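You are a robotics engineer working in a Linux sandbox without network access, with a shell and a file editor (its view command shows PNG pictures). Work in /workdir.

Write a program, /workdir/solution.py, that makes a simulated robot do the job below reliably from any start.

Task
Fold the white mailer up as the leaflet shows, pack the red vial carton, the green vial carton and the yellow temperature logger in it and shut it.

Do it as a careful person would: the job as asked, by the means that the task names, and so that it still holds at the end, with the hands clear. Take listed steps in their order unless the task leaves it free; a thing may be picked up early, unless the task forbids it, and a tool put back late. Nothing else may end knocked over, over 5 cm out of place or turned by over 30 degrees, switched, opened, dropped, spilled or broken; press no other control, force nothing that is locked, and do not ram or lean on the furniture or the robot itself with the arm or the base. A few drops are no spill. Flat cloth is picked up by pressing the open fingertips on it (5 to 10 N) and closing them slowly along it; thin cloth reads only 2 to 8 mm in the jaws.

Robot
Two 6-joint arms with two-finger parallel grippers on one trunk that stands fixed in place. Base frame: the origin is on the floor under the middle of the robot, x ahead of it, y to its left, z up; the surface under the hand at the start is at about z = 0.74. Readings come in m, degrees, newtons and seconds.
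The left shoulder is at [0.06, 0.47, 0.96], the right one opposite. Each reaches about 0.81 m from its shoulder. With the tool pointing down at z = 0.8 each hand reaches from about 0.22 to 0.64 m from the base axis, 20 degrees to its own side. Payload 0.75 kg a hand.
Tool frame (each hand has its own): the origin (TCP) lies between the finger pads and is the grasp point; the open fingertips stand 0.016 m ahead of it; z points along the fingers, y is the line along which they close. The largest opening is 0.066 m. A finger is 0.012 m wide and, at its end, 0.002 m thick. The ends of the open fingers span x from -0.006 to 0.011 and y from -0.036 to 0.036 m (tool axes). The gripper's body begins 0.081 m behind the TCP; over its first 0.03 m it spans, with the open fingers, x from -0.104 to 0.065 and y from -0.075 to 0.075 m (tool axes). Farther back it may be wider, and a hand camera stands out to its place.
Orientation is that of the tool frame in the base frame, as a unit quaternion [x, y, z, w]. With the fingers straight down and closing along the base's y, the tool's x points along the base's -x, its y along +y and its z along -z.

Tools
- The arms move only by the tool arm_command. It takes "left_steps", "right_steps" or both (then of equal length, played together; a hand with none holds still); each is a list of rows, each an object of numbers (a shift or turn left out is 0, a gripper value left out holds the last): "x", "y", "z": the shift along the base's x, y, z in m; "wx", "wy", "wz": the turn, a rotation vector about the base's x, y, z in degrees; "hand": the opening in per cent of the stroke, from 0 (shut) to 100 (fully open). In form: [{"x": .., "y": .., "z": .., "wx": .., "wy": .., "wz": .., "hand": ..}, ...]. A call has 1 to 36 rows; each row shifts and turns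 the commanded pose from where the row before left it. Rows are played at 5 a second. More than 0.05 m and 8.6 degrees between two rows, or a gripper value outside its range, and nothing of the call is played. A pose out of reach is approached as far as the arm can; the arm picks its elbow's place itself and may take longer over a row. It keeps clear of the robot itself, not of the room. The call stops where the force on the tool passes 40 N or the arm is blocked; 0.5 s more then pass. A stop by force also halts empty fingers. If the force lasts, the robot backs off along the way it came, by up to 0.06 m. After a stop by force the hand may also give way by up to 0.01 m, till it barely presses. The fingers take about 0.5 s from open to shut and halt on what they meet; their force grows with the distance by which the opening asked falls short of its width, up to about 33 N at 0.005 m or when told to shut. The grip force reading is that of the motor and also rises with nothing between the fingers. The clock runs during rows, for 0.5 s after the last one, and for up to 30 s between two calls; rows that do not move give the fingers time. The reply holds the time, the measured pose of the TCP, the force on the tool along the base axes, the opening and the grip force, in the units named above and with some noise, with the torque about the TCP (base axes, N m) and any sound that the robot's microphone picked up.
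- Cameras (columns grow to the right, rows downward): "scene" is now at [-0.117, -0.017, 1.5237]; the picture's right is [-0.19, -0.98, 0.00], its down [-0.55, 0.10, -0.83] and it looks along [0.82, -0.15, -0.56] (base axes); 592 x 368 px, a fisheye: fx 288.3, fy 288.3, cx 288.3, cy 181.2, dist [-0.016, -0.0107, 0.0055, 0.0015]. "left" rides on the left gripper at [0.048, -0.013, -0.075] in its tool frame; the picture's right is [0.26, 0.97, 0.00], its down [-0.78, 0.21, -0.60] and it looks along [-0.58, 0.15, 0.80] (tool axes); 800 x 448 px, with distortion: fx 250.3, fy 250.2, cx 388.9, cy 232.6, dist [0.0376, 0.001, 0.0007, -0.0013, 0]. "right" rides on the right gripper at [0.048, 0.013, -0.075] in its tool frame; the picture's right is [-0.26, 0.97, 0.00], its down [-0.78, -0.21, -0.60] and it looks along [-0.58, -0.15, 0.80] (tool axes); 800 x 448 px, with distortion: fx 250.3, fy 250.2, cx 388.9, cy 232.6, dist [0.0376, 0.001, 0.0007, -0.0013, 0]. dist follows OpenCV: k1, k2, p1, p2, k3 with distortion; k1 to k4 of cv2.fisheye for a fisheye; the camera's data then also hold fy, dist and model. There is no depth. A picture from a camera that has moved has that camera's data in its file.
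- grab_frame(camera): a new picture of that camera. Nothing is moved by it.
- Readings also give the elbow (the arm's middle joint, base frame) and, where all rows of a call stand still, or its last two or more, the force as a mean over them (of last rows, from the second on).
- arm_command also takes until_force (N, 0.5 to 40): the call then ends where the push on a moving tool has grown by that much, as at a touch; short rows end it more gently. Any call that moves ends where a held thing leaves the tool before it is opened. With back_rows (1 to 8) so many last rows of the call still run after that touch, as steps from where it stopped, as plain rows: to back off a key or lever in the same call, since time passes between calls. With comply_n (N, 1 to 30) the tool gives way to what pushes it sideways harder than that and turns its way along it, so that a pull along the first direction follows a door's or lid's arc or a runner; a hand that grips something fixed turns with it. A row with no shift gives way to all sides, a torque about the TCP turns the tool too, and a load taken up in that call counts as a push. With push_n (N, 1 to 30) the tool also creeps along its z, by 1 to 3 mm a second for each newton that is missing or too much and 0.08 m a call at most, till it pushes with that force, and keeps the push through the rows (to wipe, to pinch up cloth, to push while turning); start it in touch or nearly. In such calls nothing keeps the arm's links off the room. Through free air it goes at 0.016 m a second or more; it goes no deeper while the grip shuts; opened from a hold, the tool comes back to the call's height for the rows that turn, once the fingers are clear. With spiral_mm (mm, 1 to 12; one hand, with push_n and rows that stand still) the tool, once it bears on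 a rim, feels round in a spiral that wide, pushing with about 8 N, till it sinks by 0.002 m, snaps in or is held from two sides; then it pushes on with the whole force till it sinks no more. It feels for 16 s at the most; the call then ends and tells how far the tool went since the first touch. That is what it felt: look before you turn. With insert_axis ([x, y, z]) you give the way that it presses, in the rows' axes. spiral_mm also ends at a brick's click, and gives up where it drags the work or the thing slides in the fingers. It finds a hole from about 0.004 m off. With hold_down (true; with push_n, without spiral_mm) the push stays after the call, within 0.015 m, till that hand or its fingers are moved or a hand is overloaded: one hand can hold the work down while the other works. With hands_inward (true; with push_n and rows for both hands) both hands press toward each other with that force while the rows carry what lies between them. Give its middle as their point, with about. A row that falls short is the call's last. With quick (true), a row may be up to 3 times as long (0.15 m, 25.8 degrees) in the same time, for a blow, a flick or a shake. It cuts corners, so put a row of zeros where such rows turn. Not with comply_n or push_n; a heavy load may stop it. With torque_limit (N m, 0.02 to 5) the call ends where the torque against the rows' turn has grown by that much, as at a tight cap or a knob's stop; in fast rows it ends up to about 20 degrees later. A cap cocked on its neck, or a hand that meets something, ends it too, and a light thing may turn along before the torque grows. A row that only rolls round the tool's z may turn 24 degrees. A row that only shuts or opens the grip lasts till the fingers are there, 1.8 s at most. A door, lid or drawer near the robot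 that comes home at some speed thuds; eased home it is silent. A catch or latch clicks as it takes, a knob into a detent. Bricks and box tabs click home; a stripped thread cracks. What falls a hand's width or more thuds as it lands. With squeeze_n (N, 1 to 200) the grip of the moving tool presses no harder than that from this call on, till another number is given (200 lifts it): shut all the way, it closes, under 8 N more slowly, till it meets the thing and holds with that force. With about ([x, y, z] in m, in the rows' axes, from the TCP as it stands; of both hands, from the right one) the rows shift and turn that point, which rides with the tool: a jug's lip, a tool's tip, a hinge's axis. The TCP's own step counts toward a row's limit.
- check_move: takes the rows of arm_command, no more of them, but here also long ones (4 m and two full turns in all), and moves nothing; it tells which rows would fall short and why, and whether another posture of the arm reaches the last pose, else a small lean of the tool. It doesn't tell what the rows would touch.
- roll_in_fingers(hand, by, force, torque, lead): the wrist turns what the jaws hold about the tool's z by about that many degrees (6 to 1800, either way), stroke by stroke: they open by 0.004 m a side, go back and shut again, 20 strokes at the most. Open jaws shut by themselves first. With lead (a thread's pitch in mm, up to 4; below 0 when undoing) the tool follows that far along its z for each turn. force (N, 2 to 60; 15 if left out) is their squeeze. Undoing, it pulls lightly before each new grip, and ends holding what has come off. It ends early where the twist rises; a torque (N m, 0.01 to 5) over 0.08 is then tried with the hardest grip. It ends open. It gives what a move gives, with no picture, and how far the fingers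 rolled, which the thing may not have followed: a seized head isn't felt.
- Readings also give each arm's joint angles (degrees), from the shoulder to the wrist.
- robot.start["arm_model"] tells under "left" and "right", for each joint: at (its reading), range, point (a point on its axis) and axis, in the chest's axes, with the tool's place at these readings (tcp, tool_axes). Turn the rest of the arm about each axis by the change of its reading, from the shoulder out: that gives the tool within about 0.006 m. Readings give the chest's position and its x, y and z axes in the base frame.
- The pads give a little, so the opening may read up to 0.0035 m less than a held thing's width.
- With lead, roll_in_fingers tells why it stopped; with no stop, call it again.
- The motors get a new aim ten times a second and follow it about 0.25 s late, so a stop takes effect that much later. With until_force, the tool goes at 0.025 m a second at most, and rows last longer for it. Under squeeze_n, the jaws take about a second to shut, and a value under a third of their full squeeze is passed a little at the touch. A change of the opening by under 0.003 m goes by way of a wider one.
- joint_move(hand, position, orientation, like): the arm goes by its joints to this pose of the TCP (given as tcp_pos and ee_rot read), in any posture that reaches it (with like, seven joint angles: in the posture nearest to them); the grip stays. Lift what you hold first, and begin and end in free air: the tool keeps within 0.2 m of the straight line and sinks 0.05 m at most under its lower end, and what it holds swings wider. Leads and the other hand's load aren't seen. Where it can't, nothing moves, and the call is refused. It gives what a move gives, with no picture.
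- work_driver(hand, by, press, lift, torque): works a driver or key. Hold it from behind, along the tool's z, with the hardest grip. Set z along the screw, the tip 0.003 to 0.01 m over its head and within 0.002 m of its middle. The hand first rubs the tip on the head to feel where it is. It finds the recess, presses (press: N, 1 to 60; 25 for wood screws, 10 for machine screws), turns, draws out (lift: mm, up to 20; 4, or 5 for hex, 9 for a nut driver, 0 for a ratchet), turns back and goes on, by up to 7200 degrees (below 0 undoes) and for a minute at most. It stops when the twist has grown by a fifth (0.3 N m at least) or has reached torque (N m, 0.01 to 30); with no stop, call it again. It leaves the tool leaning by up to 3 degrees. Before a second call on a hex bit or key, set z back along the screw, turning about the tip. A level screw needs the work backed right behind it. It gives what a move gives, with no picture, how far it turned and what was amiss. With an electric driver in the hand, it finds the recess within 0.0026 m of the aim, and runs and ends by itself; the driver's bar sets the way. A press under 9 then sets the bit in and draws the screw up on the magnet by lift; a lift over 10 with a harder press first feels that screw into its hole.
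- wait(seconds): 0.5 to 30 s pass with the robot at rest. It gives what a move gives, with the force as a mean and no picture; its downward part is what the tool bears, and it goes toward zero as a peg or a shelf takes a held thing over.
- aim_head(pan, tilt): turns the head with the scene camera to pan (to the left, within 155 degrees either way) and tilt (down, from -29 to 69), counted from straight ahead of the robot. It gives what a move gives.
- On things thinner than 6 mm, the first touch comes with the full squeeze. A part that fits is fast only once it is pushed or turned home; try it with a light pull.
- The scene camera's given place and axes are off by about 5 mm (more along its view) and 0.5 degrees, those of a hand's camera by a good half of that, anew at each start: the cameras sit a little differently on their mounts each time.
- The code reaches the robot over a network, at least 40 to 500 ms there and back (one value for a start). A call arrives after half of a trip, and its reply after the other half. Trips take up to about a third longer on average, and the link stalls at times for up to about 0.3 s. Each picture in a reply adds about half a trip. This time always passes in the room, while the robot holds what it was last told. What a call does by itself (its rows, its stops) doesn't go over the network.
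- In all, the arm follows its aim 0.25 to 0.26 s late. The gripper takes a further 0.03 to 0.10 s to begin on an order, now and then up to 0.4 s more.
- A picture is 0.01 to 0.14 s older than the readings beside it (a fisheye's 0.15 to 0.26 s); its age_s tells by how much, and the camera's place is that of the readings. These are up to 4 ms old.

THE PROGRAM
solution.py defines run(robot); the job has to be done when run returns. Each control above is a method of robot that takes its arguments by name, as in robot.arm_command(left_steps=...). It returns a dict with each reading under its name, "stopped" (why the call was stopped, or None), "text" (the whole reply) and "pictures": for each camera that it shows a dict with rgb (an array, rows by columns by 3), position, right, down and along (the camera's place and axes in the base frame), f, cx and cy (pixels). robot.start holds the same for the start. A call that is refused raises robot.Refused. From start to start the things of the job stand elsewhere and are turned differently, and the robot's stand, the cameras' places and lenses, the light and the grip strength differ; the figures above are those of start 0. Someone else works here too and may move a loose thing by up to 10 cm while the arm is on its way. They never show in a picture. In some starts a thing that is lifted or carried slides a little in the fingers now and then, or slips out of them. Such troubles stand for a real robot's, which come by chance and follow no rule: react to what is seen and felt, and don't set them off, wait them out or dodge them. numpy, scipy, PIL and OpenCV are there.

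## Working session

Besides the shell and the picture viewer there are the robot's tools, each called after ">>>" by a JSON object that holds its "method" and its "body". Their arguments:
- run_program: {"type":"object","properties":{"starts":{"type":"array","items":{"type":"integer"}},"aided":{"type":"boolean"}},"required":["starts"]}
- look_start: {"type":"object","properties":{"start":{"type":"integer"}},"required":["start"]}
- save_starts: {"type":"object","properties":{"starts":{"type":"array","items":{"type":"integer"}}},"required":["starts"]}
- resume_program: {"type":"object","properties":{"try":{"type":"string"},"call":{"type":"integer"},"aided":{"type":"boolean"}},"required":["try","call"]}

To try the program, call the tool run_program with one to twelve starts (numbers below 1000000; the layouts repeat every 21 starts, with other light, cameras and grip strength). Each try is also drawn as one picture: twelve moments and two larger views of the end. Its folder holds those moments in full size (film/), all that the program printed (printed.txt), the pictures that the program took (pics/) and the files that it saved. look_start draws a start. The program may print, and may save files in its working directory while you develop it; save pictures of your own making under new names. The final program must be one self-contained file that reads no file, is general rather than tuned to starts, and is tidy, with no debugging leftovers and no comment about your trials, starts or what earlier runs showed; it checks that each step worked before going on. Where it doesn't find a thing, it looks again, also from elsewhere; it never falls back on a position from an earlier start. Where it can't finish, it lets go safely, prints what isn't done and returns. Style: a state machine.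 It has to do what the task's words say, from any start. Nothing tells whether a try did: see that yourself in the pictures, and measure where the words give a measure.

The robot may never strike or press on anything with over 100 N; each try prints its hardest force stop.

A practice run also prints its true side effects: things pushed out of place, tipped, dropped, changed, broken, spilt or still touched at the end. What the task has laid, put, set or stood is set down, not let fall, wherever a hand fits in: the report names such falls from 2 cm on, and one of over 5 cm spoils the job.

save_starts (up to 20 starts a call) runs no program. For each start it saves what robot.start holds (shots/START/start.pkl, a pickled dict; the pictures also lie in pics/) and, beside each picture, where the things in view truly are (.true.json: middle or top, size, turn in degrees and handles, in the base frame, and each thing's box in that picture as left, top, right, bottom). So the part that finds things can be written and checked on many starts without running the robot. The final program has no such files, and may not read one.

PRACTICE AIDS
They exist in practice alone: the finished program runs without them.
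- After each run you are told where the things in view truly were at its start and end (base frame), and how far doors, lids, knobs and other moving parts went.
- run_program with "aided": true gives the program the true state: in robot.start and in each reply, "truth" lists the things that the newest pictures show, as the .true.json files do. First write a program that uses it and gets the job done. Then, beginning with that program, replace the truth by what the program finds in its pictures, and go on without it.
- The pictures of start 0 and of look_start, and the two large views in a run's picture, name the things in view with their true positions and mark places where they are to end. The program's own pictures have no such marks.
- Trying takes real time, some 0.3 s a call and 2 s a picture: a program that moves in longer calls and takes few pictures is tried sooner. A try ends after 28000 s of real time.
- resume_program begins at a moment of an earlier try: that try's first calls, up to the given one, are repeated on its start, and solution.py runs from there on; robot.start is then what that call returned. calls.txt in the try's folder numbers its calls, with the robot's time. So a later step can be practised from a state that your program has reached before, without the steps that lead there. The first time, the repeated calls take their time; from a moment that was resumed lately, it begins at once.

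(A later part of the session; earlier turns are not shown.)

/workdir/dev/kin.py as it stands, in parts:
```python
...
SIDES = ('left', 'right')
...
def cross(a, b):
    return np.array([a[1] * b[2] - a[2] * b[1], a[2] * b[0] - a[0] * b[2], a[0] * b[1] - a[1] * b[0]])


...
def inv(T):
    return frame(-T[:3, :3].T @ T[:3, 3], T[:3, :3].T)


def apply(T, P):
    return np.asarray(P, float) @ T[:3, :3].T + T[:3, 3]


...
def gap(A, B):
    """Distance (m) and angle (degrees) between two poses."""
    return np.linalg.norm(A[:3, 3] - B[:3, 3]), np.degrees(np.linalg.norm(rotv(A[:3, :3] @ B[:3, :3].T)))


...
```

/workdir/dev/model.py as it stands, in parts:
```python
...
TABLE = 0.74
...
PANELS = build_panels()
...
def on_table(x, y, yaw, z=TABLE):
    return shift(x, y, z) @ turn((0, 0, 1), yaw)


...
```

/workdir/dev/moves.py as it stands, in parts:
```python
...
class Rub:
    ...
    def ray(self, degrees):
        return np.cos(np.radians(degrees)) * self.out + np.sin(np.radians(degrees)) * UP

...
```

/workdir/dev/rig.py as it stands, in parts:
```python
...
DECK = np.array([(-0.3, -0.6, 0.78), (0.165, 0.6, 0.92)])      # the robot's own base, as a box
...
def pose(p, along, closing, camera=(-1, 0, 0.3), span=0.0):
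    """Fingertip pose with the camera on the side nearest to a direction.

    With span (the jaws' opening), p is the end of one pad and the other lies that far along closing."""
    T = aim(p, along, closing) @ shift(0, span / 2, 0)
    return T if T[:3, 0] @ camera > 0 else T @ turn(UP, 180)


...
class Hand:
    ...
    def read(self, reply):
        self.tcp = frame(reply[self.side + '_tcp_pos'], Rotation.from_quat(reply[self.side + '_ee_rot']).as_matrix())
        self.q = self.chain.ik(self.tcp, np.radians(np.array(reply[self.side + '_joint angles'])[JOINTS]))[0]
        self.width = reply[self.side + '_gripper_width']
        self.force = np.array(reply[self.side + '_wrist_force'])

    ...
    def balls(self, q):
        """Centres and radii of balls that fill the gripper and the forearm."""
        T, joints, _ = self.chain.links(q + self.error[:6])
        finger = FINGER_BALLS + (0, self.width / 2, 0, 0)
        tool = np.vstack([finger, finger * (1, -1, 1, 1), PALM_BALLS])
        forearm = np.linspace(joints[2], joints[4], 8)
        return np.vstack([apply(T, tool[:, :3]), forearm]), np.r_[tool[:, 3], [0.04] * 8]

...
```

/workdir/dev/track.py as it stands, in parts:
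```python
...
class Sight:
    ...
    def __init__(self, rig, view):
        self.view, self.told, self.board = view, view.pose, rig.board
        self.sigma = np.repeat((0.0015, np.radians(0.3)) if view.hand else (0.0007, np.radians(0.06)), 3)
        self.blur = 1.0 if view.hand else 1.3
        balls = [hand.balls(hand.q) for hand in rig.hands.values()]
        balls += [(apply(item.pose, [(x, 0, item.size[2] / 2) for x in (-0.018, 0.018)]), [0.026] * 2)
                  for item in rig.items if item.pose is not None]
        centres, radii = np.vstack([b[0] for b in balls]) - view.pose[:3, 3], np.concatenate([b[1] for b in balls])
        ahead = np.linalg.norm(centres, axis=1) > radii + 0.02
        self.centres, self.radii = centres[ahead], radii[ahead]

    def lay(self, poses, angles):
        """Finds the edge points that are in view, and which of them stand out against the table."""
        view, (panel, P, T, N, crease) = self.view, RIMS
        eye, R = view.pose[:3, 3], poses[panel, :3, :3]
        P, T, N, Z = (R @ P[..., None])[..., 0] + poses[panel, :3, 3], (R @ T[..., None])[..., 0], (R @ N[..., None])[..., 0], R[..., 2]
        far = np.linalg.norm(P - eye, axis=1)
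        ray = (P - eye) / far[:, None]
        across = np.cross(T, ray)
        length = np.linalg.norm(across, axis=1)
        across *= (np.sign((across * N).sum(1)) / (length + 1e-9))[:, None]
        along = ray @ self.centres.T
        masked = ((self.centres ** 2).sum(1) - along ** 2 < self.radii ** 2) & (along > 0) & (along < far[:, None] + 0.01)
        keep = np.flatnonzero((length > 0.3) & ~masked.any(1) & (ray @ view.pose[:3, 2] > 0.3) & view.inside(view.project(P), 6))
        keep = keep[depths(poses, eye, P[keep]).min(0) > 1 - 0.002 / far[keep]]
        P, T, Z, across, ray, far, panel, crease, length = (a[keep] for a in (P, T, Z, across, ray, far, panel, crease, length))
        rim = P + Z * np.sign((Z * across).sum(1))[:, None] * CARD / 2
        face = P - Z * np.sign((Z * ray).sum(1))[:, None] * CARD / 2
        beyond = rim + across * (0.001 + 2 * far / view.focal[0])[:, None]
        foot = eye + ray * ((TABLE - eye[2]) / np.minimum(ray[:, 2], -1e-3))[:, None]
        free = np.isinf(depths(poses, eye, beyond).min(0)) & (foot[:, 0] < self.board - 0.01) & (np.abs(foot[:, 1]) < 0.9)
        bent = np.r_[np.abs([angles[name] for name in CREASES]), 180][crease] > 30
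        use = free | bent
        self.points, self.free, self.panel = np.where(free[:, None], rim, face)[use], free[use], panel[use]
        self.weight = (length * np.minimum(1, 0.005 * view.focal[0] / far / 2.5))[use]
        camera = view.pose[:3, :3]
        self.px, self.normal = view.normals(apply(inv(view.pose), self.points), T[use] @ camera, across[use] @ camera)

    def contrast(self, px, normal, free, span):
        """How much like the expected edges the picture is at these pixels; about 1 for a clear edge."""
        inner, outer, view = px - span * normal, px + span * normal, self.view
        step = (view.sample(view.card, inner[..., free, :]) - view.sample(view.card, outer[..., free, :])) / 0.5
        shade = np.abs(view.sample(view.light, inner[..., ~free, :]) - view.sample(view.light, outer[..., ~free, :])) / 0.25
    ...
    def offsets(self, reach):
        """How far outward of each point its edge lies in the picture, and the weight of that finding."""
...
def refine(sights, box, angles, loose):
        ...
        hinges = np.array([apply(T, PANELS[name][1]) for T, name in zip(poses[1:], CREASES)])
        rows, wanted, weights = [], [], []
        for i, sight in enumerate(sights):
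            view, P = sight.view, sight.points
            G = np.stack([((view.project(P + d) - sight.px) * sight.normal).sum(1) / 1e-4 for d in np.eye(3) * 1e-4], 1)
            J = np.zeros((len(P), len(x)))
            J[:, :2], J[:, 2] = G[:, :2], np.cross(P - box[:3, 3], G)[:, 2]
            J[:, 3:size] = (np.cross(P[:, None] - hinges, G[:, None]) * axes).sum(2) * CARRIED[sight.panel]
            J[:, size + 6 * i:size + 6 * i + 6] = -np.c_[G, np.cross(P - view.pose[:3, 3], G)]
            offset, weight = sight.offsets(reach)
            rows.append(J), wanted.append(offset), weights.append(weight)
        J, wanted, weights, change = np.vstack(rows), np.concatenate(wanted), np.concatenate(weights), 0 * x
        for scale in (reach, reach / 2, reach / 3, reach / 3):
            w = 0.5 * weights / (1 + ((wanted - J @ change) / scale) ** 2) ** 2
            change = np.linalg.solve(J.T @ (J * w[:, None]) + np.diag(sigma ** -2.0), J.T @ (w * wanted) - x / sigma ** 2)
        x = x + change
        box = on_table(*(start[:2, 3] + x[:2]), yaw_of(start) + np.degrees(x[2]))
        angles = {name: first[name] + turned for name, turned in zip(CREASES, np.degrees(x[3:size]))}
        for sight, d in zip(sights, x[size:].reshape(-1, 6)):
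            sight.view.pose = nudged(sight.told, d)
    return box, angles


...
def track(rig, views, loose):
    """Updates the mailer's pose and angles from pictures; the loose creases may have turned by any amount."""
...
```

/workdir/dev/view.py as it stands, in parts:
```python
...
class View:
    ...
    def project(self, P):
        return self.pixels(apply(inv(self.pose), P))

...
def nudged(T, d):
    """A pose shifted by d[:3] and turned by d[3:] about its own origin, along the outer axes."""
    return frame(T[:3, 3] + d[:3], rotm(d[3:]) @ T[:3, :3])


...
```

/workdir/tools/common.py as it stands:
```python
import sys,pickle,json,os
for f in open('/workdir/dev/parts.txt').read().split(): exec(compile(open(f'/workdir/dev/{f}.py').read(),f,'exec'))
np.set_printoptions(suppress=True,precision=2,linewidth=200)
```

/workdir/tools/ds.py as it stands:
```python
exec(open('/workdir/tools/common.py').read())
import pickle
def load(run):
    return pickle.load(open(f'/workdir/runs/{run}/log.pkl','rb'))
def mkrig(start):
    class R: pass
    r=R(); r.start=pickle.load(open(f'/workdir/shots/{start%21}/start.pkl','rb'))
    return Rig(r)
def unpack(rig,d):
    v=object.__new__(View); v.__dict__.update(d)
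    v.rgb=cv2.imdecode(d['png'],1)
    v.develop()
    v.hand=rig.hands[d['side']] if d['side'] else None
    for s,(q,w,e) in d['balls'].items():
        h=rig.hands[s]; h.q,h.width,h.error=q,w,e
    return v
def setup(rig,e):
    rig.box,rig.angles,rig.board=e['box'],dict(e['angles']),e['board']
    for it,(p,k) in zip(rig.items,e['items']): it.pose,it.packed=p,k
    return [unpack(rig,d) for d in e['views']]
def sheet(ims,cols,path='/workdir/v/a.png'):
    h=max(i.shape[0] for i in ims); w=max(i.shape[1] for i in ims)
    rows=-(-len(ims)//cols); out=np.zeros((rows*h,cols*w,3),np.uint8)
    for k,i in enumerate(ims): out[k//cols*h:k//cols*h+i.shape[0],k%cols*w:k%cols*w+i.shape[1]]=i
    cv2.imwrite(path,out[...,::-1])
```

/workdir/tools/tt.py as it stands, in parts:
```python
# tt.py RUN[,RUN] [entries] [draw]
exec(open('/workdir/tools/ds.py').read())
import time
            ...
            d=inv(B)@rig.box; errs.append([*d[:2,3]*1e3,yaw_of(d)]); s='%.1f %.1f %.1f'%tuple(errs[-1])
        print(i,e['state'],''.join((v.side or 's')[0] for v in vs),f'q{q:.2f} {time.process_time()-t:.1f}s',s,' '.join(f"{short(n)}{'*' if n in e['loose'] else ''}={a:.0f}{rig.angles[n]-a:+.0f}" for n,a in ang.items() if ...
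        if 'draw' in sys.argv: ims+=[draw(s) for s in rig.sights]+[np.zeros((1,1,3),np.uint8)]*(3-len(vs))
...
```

View /workdir/v/a.png

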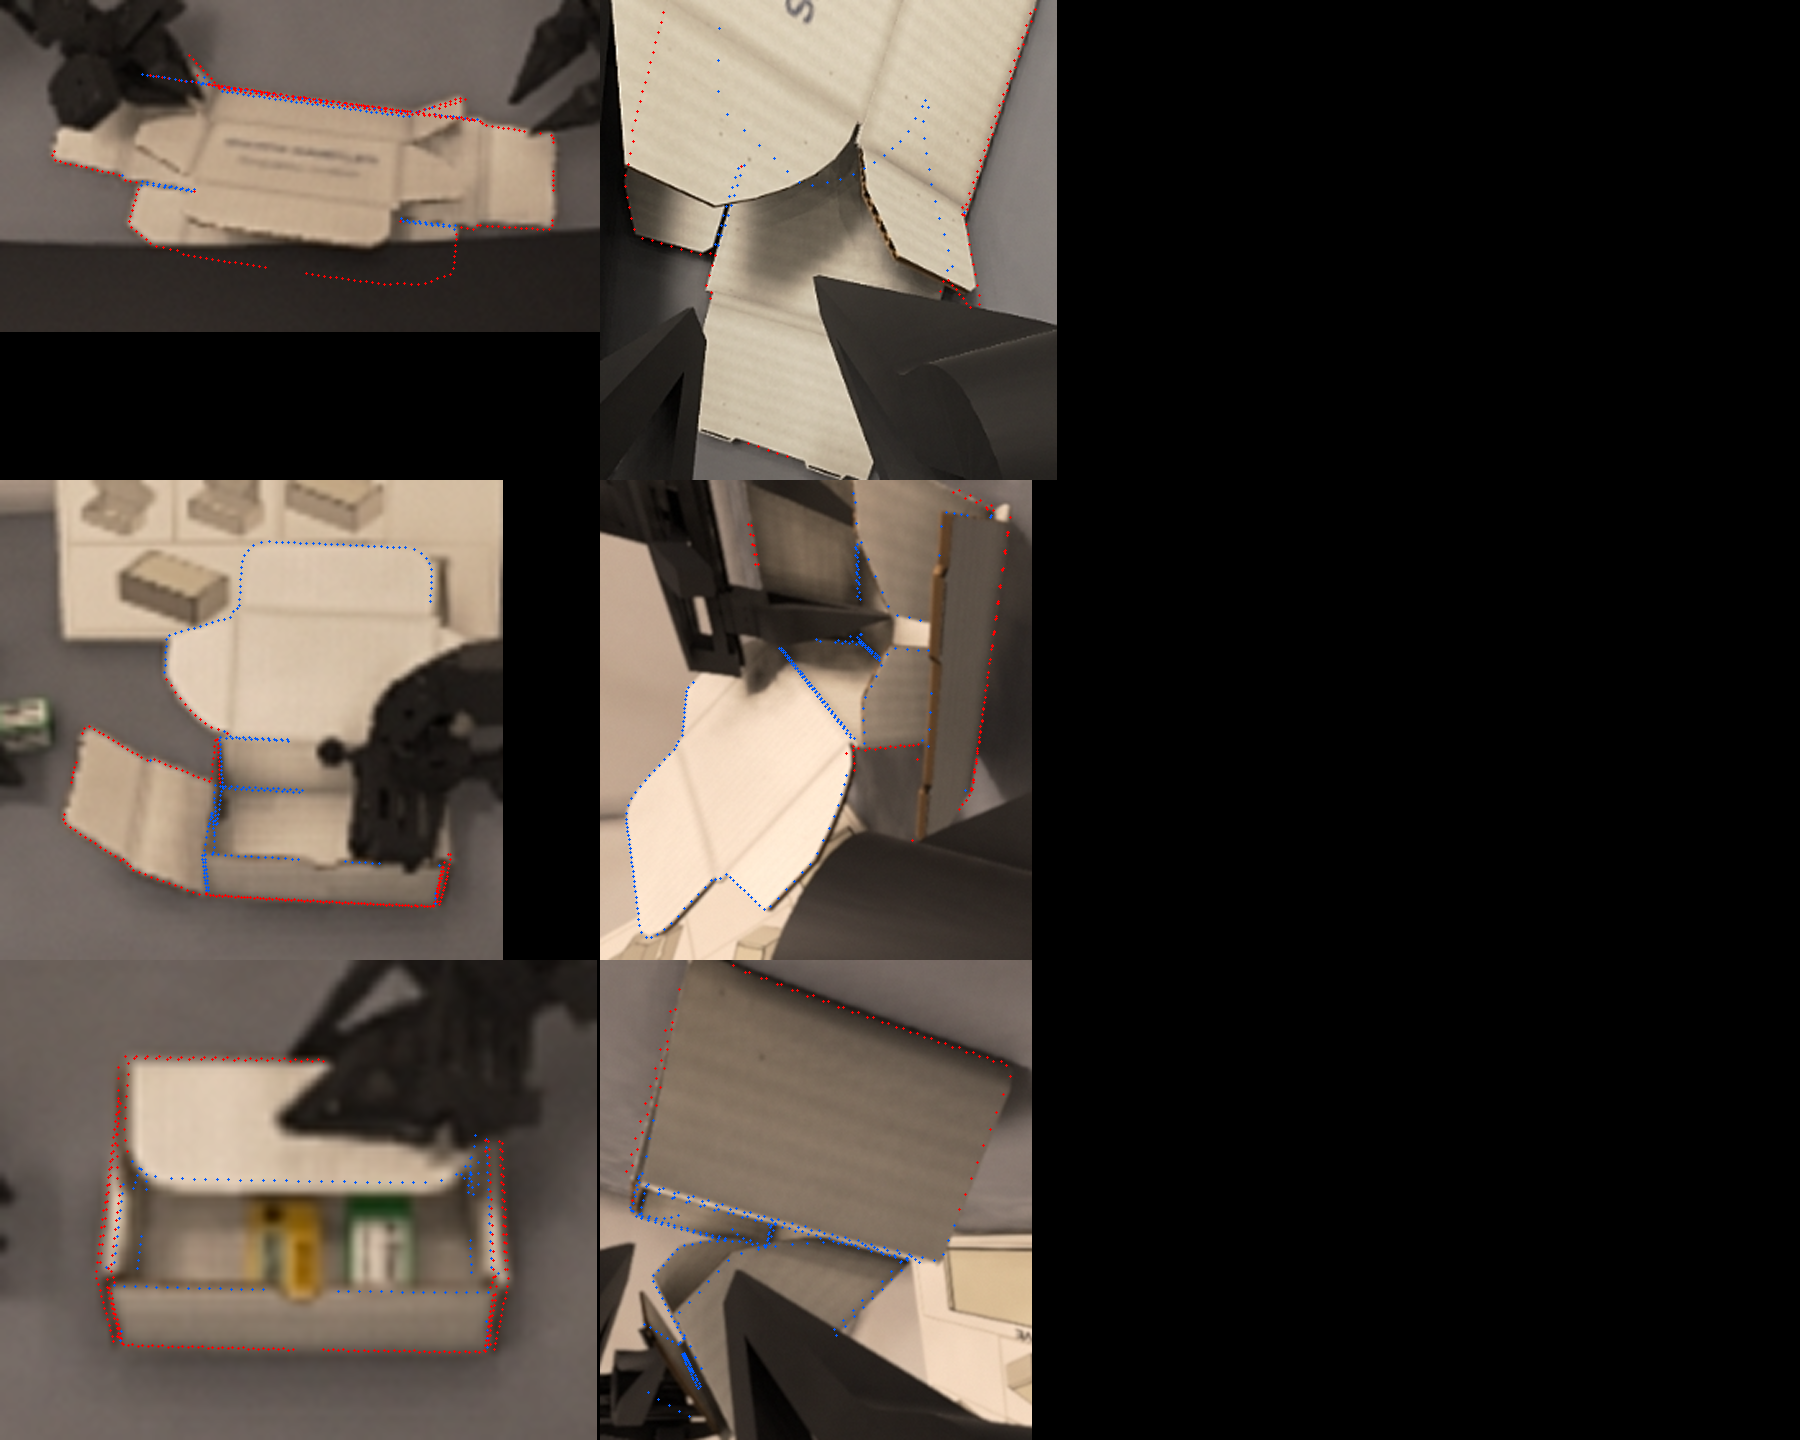

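```bash
cd /workdir && python3 - <<'E'
s=open('dev/track.py').read()
s=s.replace("""        keep = np.flatnonzero((length > 0.3) & ~masked.any(1) &""","""        under_deck = (eye[0] < DECK[1, 0]) & (eye[0] + ray[:, 0] * (0.9 - eye[2]) / (ray[:, 2] + 1e-9) < 0.15)
        keep = np.flatnonzero((length > 0.3) & ~masked.any(1) & ~under_deck &""")
s=s.replace("""        self.weight = (length * np.minimum(1, 0.005 * view.focal[0] / far / 2.5))[use]
""","")
s=s.replace("""across[use] @ camera)

""","""across[use] @ camera)
        weight = (length * np.minimum(1, 0.005 * view.focal[0] / far / 2.5))[use]
        cell = np.unique((self.px // 3) @ (1, 1000), return_inverse=True)[1]       # edges that coincide count once
        self.weight = weight / np.maximum(1, np.bincount(cell, weight)[cell] / 1.2)

""")
s=s.replace("(0.0015, np.radians(0.3)) if view.hand else (0.0007, np.radians(0.06))","(0.003, np.radians(0.7)) if view.hand else (0.0005, np.radians(0.04))")
open('dev/track.py','w').write(s)
s=open('tools/tt.py').read()
s=s.replace("        print(i,e['state']","""        if 'hands' in sys.argv:
            for g in rig.sights[1:]:
                h=g.view.hand; tip=h.tip; new=g.view.pose@inv(g.told)@tip
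                s+=' | %s at %s err %s %.1f'%(h.side[0],np.round((inv(rig.box)@tip)[:3,3]*1e3).astype(int),np.round((new-tip)[:3,3]*1e3,1),gap(new,tip)[1])
        print(i,e['state']""")
open('tools/tt.py','w').write(s)
E
python3 tools/tt.py 082_start1,082_start0 all hands | cut -c1-190
```

```text
1 lay out slr q0.96 0.2s 2.5 -1.5 0.1 | l at [-36 292 181] err [ 0.6 -0.7 -1.4] 0.2 | r at [  60 -281  183] err [ 1.5 -0.1 -1.8] 0.6 
5 clear table slr q0.96 0.2s 2.6 -1.4 0.1 | l at [-36 290 182] err [ 0.9 -0.8 -1.5] 0.2 | r at [  59 -282  184] err [ 1.7 -0.3 -1.8] 0.6 
6 back wall sl q0.95 0.1s 2.5 -0.6 0.1 | l at [-38 288 182] err [ 0.1 -0.3 -1.2] 0.2 
7 back wall sl q0.94 0.2s 3.0 -1.1 0.2 | l at [ 75 134  87] err [-0.5 -0.9  0.1] 0.1 Lbe*=22+1
8 back wall sr q0.96 0.2s 3.3 -2.5 0.3 | r at [  -7 -172  104] err [ 2.8  0.5 -4.8] 0.5 back*=149-0 Lwing=-12+11
9 back wall slr q0.94 0.4s 2.9 -1.7 0.2 | l at [-42 288 181] err [-0.6 -2.9  0.6] 0.8 | r at [  96 -275  182] err [ 2.8 -0.4 -0.8] 0.5 
10 lid back slr q0.92 0.2s 1.6 -2.6 0.0 | l at [-34 293 180] err [ 0.2 -1.  -0.9] 0.2 | r at [  30 -284  181] err [ 0.8 -0.2 -1.7] 0.5 
11 lid back sl q0.93 0.1s 1.2 -1.6 -0.1 | l at [-35 291 181] err [ 0.6 -1.1 -0.4] 0.1 
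12 lid back slr q0.94 0.5s 1.4 -1.9 0.1 | l at [-33 290 180] err [-0.6 -1.2 -1.4] 0.2 | r at [  26 -287  181] err [ 0.8  0.2 -1.6] 0.4 
13 front wall sl q0.92 0.1s 1.5 -0.6 0.0 | l at [-34 288 181] err [ 0.  -1.3 -0.5] 0.2 
14 front wall sl q0.94 0.2s 0.9 -1.6 0.1 | l at [-86 131  91] err [-0.6 -0.7  0.6] 0.3 Lfe*=23+1
15 front wall sr q0.93 0.2s 1.1 -3.4 0.2 | r at [   6 -167  101] err [ 0.5 -0.5 -2.4] 0.3 front*=149+1
16 front wall slr q0.95 0.5s 1.6 -2.2 0.0 | l at [-33 293 180] err [ 0.4 -1.3 -1.9] 0.2 | r at [   1 -286  182] err [ 2.   0.2 -1.8] 0.4 
17 left ears slr q0.95 0.2s 1.9 -2.1 0.1 | l at [-18 292 178] err [-0.2 -1.7 -2.1] 0.2 | r at [  11 -287  179] err [ 1.2  0.3 -2.2] 0.4 
18 left ears sl q0.95 0.1s 2.0 -1.7 0.0 | l at [-22 288 179] err [-0.1 -2.6 -2. ] 0.1 
19 left ears sl q0.95 0.2s 2.4 -1.1 0.1 | l at [-25 290 178] err [-2.  -2.5  0.4] 0.7 Lfe*=90+2
20 left ears sl q0.95 0.3s 2.0 -0.5 0.1 | l at [-12 289 178] err [-2.2 -2.7 -0.1] 0.6 Lbe*=90+0
21 right ears slr q0.95 0.2s 2.6 -1.5 0.1 | l at [-18 290 179] err [-1.6 -1.9 -0.4] 0.8 | r at [   4 -288  180] err [ 1.9  0.8 -2.3] 0.5 
22 right ears sr q0.95 0.1s 1.9 -4.0 0.1 | r at [   5 -285  180] err [ 1.5  0.2 -1.7] 0.5 
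23 right ears sr q0.94 0.3s 2.2 -4.2 0.1 | r at [   6 -284  178] err [ 0.6  0.3 -0.5] 0.4 Rfe*=90+3
24 right ears sr q0.94 0.3s 1.8 -5.0 -0.1 | r at [  17 -285  188] err [ 0.1 -0.1 -0.7] 0.2 Rbe*=90+4
25 right side slr q0.93 0.2s 1.7 -2.1 0.1 | l at [-33 292 179] err [ 0.5 -1.1 -1.6] 0.2 | r at [  10 -288  187] err [ 0.6  0.2 -1.6] 0.5 
26 right side sr q0.93 0.1s 1.8 -4.7 0.0 | r at [   8 -283  188] err [ 0.3  0.1 -1. ] 0.2 
27 right side sr q0.94 0.4s 1.6 -4.2 -0.1 | r at [  -1 -189   65] err [-0.7 -1.1 -2.3] 0.1 Router*=5+1 Rtop*=5-1 Rinner*=5+0
28 right side sr q0.93 0.4s 1.3 -4.2 -0.1 | r at [  -1 -236   70] err [ 0.1 -0.9 -1. ] 0.1 Rtop*=8-3 Rinner*=7+3
29 right side sr q0.94 0.4s 1.7 -4.9 0.2 | r at [  19 -284  179] err [ 1.1 -1.  -1.4] 0.5 Router*=90-0 Rinner*=98+1
30 left side slr q0.94 0.2s 1.8 -1.9 0.3 | l at [-29 291 178] err [ 0. -1. -1.] 0.1 | r at [  16 -287  179] err [ 1.4 -0.4 -1. ] 0.4 
31 left side sl q0.95 0.1s 2.0 -1.3 0.5 | l at [-30 289 179] err [-0.3 -0.8 -0.5] 0.1 
32 left side sl q0.94 0.4s 2.2 -1.1 0.5 | l at [  0 195  63] err [-0.9  0.3 -0.3] 0.3 Ltop*=6-1 Linner*=4-1 Louter*=4+2
33 left side sl q0.77 0.4s 2.7 -0.5 0.2 | l at [ -2 241  67] err [-0.8 -0.1  0.3] 0.1 Ltop*=9-3 Linner*=6+5 Louter*=29+0
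34 left side sl q0.94 0.4s 2.5 -2.1 0.5 | l at [-24 291 188] err [-0.  -0.  -0.1] 0.3 Ltop*=80+5 Linner*=99+4 Louter*=90-2
35 right wing slr q0.91 0.2s 2.6 -2.8 -0.0 | l at [-28 293 186] err [-0.  -0.4 -0.5] 0.2 | r at [  18 -286  179] err [ 0.9 -1.3 -0.5] 0.5 
36 right wing sr q0.94 0.1s 2.2 -4.5 0.0 | r at [  17 -283  179] err [ 0.9 -0.6 -1.1] 0.5 
37 right wing sr q0.93 0.4s 2.1 -4.9 -0.0 | r at [  21 -284  179] err [ 0.1 -0.5  0.5] 0.3 lid*=-41-1
38 right wing sr q0.94 0.4s 2.7 -4.3 -0.2 | r at [  20 -283  180] err [ 0.6 -0.4  0. ] 0.3 lid*=-44+1
39 left wing slr q0.91 0.2s 2.7 -3.2 -0.1 | l at [-13 298 181] err [-0.1 -0.3  0. ] 0.2 | r at [  -3 -284  180] err [ 0.3 -0.5  0.5] 0.3 
40 left wing sl q0.91 0.1s 2.2 -2.5 0.4 | l at [-12 296 183] err [-0.6 -0.2  0.4] 0.2 
41 left wing sl q0.91 0.4s 2.1 -3.3 -0.2 | l at [ -9 293 181] err [-0.5 -0.1  0.1] 0.1 lid*=-46-1
42 logger slr q0.88 0.3s 2.4 -2.7 -0.0 | l at [ -9 292 181] err [-0.3 -1.2 -0.7] 0.2 | r at [   0 -287  180] err [ 0.6 -0.4 -0.2] 0.5 
44 logger slr q0.91 0.2s 2.2 -3.0 -0.0 | l at [ -9 293 183] err [-0.5 -1.1 -0.6] 0.2 | r at [   0 -286  181] err [ 0.6 -1.1 -0.8] 0.5 
46 green slr q0.92 0.2s 2.0 -3.3 -0.1 | l at [ -9 293 181] err [-0.6 -0.4 -0.4] 0.1 | r at [   0 -286  181] err [ 0.4 -1.6 -0.5] 0.4 
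48 red slr q0.89 0.2s 2.4 -3.1 -0.0 | l at [-11 291 180] err [-0.7 -1.1 -0.6] 0.1 | r at [   3 -288  181] err [ 0.7 -1.  -1. ] 0.4 
49 shut sr q0.90 0.2s 2.6 -2.0 -0.0 | r at [   0 -289  181] err [ 1.5 -1.7 -1.8] 0.5 Ltop=93-13 Linner=88+11
50 shut sl q0.88 0.4s 2.1 -2.8 0.2 | l at [-42 136  90] err [-1.1  1.3 -0.6] 0.5 lid*=29+1 tuck*=103-47
51 shut slr q0.87 0.8s 2.8 -2.9 -0.0 | l at [-17 293 181] err [ 0.2  0.6 -0.2] 0.2 | r at [   7 -286  179] err [ 1.4 -1.  -0.5] 0.4 lid*=91-2
1 lay out slr q0.96 0.2s 3.0 -3.3 -0.7 | l at [-47 288 182] err [-0.3  0.2 -1.9] 0.2 | r at [  75 -279  183] err [-0.2  2.  -1.1] 0.5 
4 clear table slr q0.96 0.2s 2.9 -3.2 -0.7 | l at [-47 290 183] err [-0.3  0.3 -2.1] 0.2 | r at [  75 -280  185] err [-0.3  2.1 -1.3] 0.6 
5 back wall sl q0.96 0.1s 2.9 -2.5 -0.7 | l at [-47 290 183] err [-0.3  0.8 -2. ] 0.1 
6 back wall sl q0.94 0.2s 2.7 -2.4 -0.9 | l at [ 76 137  86] err [ 0.1 -0.2  1.8] 0.3 Lbe*=24-1
7 back wall sr q0.95 0.2s 3.9 -3.5 -0.4 | r at [   0 -169  104] err [ 2.   0.6 -4.1] 0.4 back*=148-0
8 back wall slr q0.94 0.4s 2.9 -2.7 -0.6 | l at [-44 289 182] err [-1.1 -1.4  0. ] 0.4 | r at [ 103 -273  184] err [0.5 1.3 0.6] 0.5 
9 lid back slr q0.95 0.2s 2.1 -4.4 -0.7 | l at [-40 291 180] err [-0.7 -0.5 -1.9] 0.2 | r at [  33 -285  182] err [-0.2  1.9 -1.2] 0.5 
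10 lid back sl q0.94 0.1s 2.0 -3.7 -0.9 | l at [-40 290 182] err [-0.4 -0.4 -1.5] 0.2 
11 lid back slr q0.97 0.5s 2.1 -4.3 -0.7 | l at [-36 291 181] err [-0.9 -0.6 -2.5] 0.2 | r at [  27 -285  182] err [-0.2  1.9 -0.8] 0.5 
12 front wall sl q0.95 0.1s 2.1 -3.5 -0.8 | l at [-35 291 182] err [-0.8 -0.5 -1.2] 0.3 
13 front wall sl q0.94 0.2s 1.8 -3.7 -0.7 | l at [-88 134  92] err [-0.5 -0.5  0.5] 0.3 Lfe*=23-1
14 front wall sr q0.95 0.2s 1.6 -4.7 -0.6 | r at [  -1 -168  101] err [ 0.4  0.2 -2.4] 0.3 front*=147+1
15 front wall slr q0.97 0.5s 1.4 -4.7 -0.7 | l at [-18 295 180] err [-0.8 -0.7 -2.1] 0.2 | r at [ -19 -285  182] err [ 0.2  2.1 -0.5] 0.4 
16 left ears sl q0.97 0.1s 1.9 -3.3 -0.7 | l at [-12 295 181] err [-0.8 -0.8 -1.5] 0.2 
17 left ears sl q0.96 0.2s 2.2 -3.6 -0.6 | l at [-76 301 180] err [-1.3 -1.6 -0.6] 0.3 Lfe*=5+3
18 left ears sl q0.97 0.2s 2.4 -3.3 -0.6 | l at [-57 284 178] err [-1.4 -1.4 -0.1] 0.3 Lfe*=90-4
19 left ears sl q0.91 0.2s 2.2 -3.2 -0.8 | l at [-34 289 179] err [-1.8 -1.6 -0.5] 0.3 Lbe*=6-2
20 left ears sl q0.96 0.2s 1.8 -3.4 -0.6 | l at [-16 290 178] err [-2.1 -1.  -0.1] 0.3 Lbe*=8-1
mean [ 2.18 -2.83 -0.14] sd [0.56 1.22 0.38]
```

```bash
cd /workdir && python3 - <<'E'
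s=open('dev/track.py').read()
s=s.replace("self.sigma = np.repeat((0.003, np.radians(0.7)) if view.hand else (0.0005, np.radians(0.04)), 3)",
"self.sigma = np.r_[np.repeat((0.003, np.radians(0.7)) if view.hand else (0.0005, np.radians(0.04)), 3), 0.3]")
s=s.replace("""            J[:, size + 6 * i:size + 6 * i + 6] = -np.c_[G, np.cross(P - view.pose[:3, 3], G)]
            offset, weight = sight.offsets(reach)
""","""            J[:, size + 7 * i:size + 7 * i + 7] = np.c_[-G, -np.cross(P - view.pose[:3, 3], G), sight.free]
            offset, weight = sight.offsets(reach)
            offset -= sight.free * x[size + 7 * i + 6]      # blur makes light card look a little larger
""")
s=s.replace("""x[size:].reshape(-1, 6)):
            sight.view.pose = nudged(sight.told, d)""","""x[size:].reshape(-1, 7)):
            sight.view.pose = nudged(sight.told, d[:6]); sight.swell = d[6]""")
open('dev/track.py','w').write(s)
s=open('tools/tt.py').read()
s=s.replace("        if 'hands' in","        if 'swell' in sys.argv: s+=' sw '+str(np.round([g.swell for g in rig.sights],2))\n        if 'hands' in")
open('tools/tt.py','w').write(s)
E
python3 tools/tt.py 082_start1 all swell | cut -c1-100 | awk 'NR%2==1'; python3 tools/tt.py 082_start0 all swell | cut -c1-100 | awk 'NR%2==1'
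```

```text
1 lay out slr q0.96 0.2s 2.1 -2.4 0.0 sw [0.4  0.26 0.1 ] 
6 back wall sl q0.94 0.1s 2.5 -1.8 0.0 sw [0.34 0.25] 
8 back wall sr q0.95 0.3s 3.0 -3.1 0.3 sw [0.32 0.1 ] back*=149-0 Lwing=-12+11
10 lid back slr q0.92 0.3s 2.1 -2.7 0.0 sw [0.33 0.26 0.11] 
12 lid back slr q0.94 0.7s 2.2 -2.6 0.1 sw [0.35 0.29 0.16] 
14 front wall sl q0.95 0.2s 1.8 -1.9 0.1 sw [0.29 0.13] Lfe*=23+1
16 front wall slr q0.95 0.6s 2.1 -2.4 -0.0 sw [0.27 0.24 0.08] 
18 left ears sl q0.95 0.1s 2.4 -2.2 0.1 sw [0.18 0.29] 
20 left ears sl q0.95 0.3s 2.5 -1.5 0.2 sw [0.25 0.26] Lbe*=90-1
22 right ears sr q0.95 0.1s 2.2 -3.4 -0.0 sw [0.15 0.11] 
24 right ears sr q0.94 0.3s 2.5 -4.1 -0.2 sw [0.24 0.15] Rbe*=90+3
26 right side sr q0.93 0.1s 2.5 -3.9 -0.1 sw [0.24 0.18] 
28 right side sr q0.93 0.4s 2.1 -3.7 -0.2 sw [0.27 0.03] Rtop*=8-3 Rinner*=7+3
30 left side slr q0.93 0.4s 2.5 -2.0 0.3 sw [ 0.26  0.25 -0.02] 
32 left side sl q0.95 0.4s 2.9 -1.3 0.5 sw [0.19 0.01] Ltop*=6-1 Linner*=4-1 Louter*=4+2
34 left side sl q0.94 0.4s 2.6 -2.2 0.5 sw [0.03 0.05] Ltop*=80+5 Linner*=99+4 Louter*=90-2
36 right wing sr q0.94 0.1s 2.5 -4.3 -0.0 sw [0.09 0.03] 
38 right wing sr q0.95 0.4s 3.1 -4.0 -0.2 sw [0.11 0.06] lid*=-44+1
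40 left wing sl q0.90 0.1s 2.4 -2.7 0.4 sw [0.07 0.01] 
42 logger slr q0.87 0.2s 3.3 -2.4 -0.0 sw [0.25 0.17 0.08] 
46 green slr q0.91 0.2s 2.8 -3.3 -0.1 sw [ 0.24  0.07 -0.04] 
49 shut sr q0.89 0.2s 3.2 -2.0 -0.1 sw [0.19 0.05] Ltop=93-13 Linner=88+11
51 shut slr q0.87 0.8s 2.9 -3.0 -0.1 sw [ 0.15 -0.02 -0.08] lid*=91-2
1 lay out slr q0.96 0.2s 2.7 -3.2 -0.7 sw [0.24 0.1  0.19] 
5 back wall sl q0.95 0.1s 2.7 -2.8 -0.8 sw [0.22 0.07] 
7 back wall sr q0.95 0.2s 3.5 -3.4 -0.4 sw [0.18 0.12] back*=148-0
9 lid back slr q0.96 0.2s 2.4 -4.3 -0.7 sw [0.18 0.09 0.18] 
11 lid back slr q0.97 0.6s 2.4 -4.2 -0.7 sw [0.2  0.14 0.27] 
13 front wall sl q0.94 0.2s 2.4 -3.8 -0.7 sw [ 0.18 -0.02] Lfe*=23-1
15 front wall slr q0.97 0.5s 1.7 -4.7 -0.7 sw [0.15 0.08 0.14] 
17 left ears sl q0.96 0.3s 2.6 -3.9 -0.6 sw [0.16 0.17] Lfe*=5+2
19 left ears sl q0.91 0.3s 2.5 -3.6 -0.7 sw [0.13 0.14] Lbe*=6-2
mean [ 2.51 -3.65 -0.7 ] sd [0.36 0.52 0.1 ]
```

```bash
cd /workdir && cat > /tmp/a.py <<'E'
exec(open('/workdir/tools/ds.py').read())
D=load('082_start1'); rig=mkrig(1)
for s in SIDES: rig.hands[s].error=D['errors'][s]
K=1.2
im=np.full((int(560*K),int(1100*K),3),255,np.uint8)
P=lambda x,y:(int((550-y*1e3)*K),int((700-x*1e3)*K))
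cols={'lay out':(200,200,200),'back wall':(255,160,160),'lid back':(255,220,120),'front wall':(160,255,160),'left ears':(160,160,255),'right ears':(160,160,255),'right side':(255,160,255),'left side':(255,160,255),'right wing':(120,230,230),'left wing':(120,230,230),'shut':(150,150,150)}
for side,state,q,w in D['rows']:
    if state not in cols: continue
    h=rig.hands[side]; h.width=w
    C,R=h.balls(q)
    for c,r in zip(C,R):
        d=c[2]-(TABLE+0.037)
        if d<r: cv2.circle(im,P(*c[:2]),int(K*1e3*(r if d<0 else np.sqrt(r*r-d*d))),cols[state],-1)
for e in D['log'][1:]:
    if e['kind']=='track' and e['state'] in('lay out','lid back','left ears'):
        for n,p in PANELS.items():
            if 'lid' in n or 'tuck' in n or 'wing' in n:
                if e['state']!='lay out': continue
            cv2.polylines(im,[np.array([P(*apply(e['box'],np.r_[a,0])[:2]) for a in p[3]])],True,(0,0,0),1)
for s in range(21):
    T=json.load(open(f'shots/{s}/pics/000_scene.true.json'))
    T=T if isinstance(T,list) else T.get('things',T)
    for t in T:
        for k,c in (('red',(255,0,0)),('green',(0,160,0)),('yellow',(200,160,0))):
            if t['name'].startswith(k):
                B=on_table(*t['centre'][:2],t['yaw']); a,b=np.array(t['size'][:2])/2
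                cv2.polylines(im,[np.array([P(*apply(B,(i*a,j*b,0))[:2]) for i,j in((1,1),(1,-1),(-1,-1),(-1,1))])],True,c,1)
for x in np.arange(0.2,0.71,0.1): cv2.line(im,P(x,.55),P(x,-.55),(220,220,220)); cv2.putText(im,'%.1f'%x,P(x,.55),0,.5,(0,0,0))
for y in np.arange(-.5,0.51,0.1): cv2.line(im,P(.7,y),P(.14,y),(220,220,220)); cv2.putText(im,'%.1f'%y,P(.15,y),0,.5,(0,0,0))
sheet([im],1)
E
python3 /tmp/a.py
```

```text
(no output)
```

View /workdir/v/a.png

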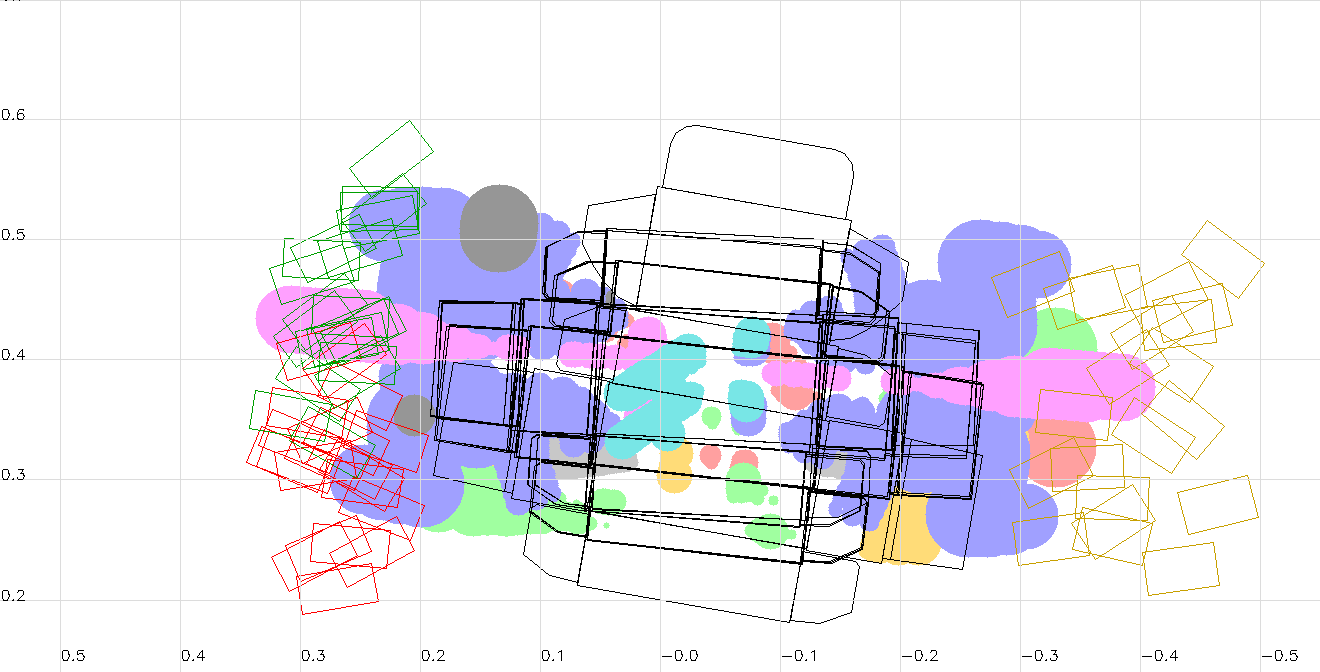

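```bash
cd /workdir && cat > /tmp/a.py <<'E'
exec(open('/workdir/tools/ds.py').read())
ims=[]
for run,s,ii in (('082_start1',1,(2,3,4,43,45,46)),('082_start0',0,(2,3))):
    D=load(run); rig=mkrig(s)
    for i in ii:
        e=D['log'][i]; vs=setup(rig,e); t=e['truth'][e.get('item','green vial carton')]
        for v in vs[:2]:
            c=v.project(np.array(t['centre'])).astype(int); h=(28 if v.fisheye else 110)
            y0=max(0,c[1]-h); sl=np.s_[y0:y0+2*h,c[0]-h:c[0]+h]
            ims+=[cv2.resize(v.rgb[sl],(300,300),interpolation=cv2.INTER_CUBIC)]
sheet(ims,6)
E
python3 /tmp/a.py
```

```text
(no output)
```

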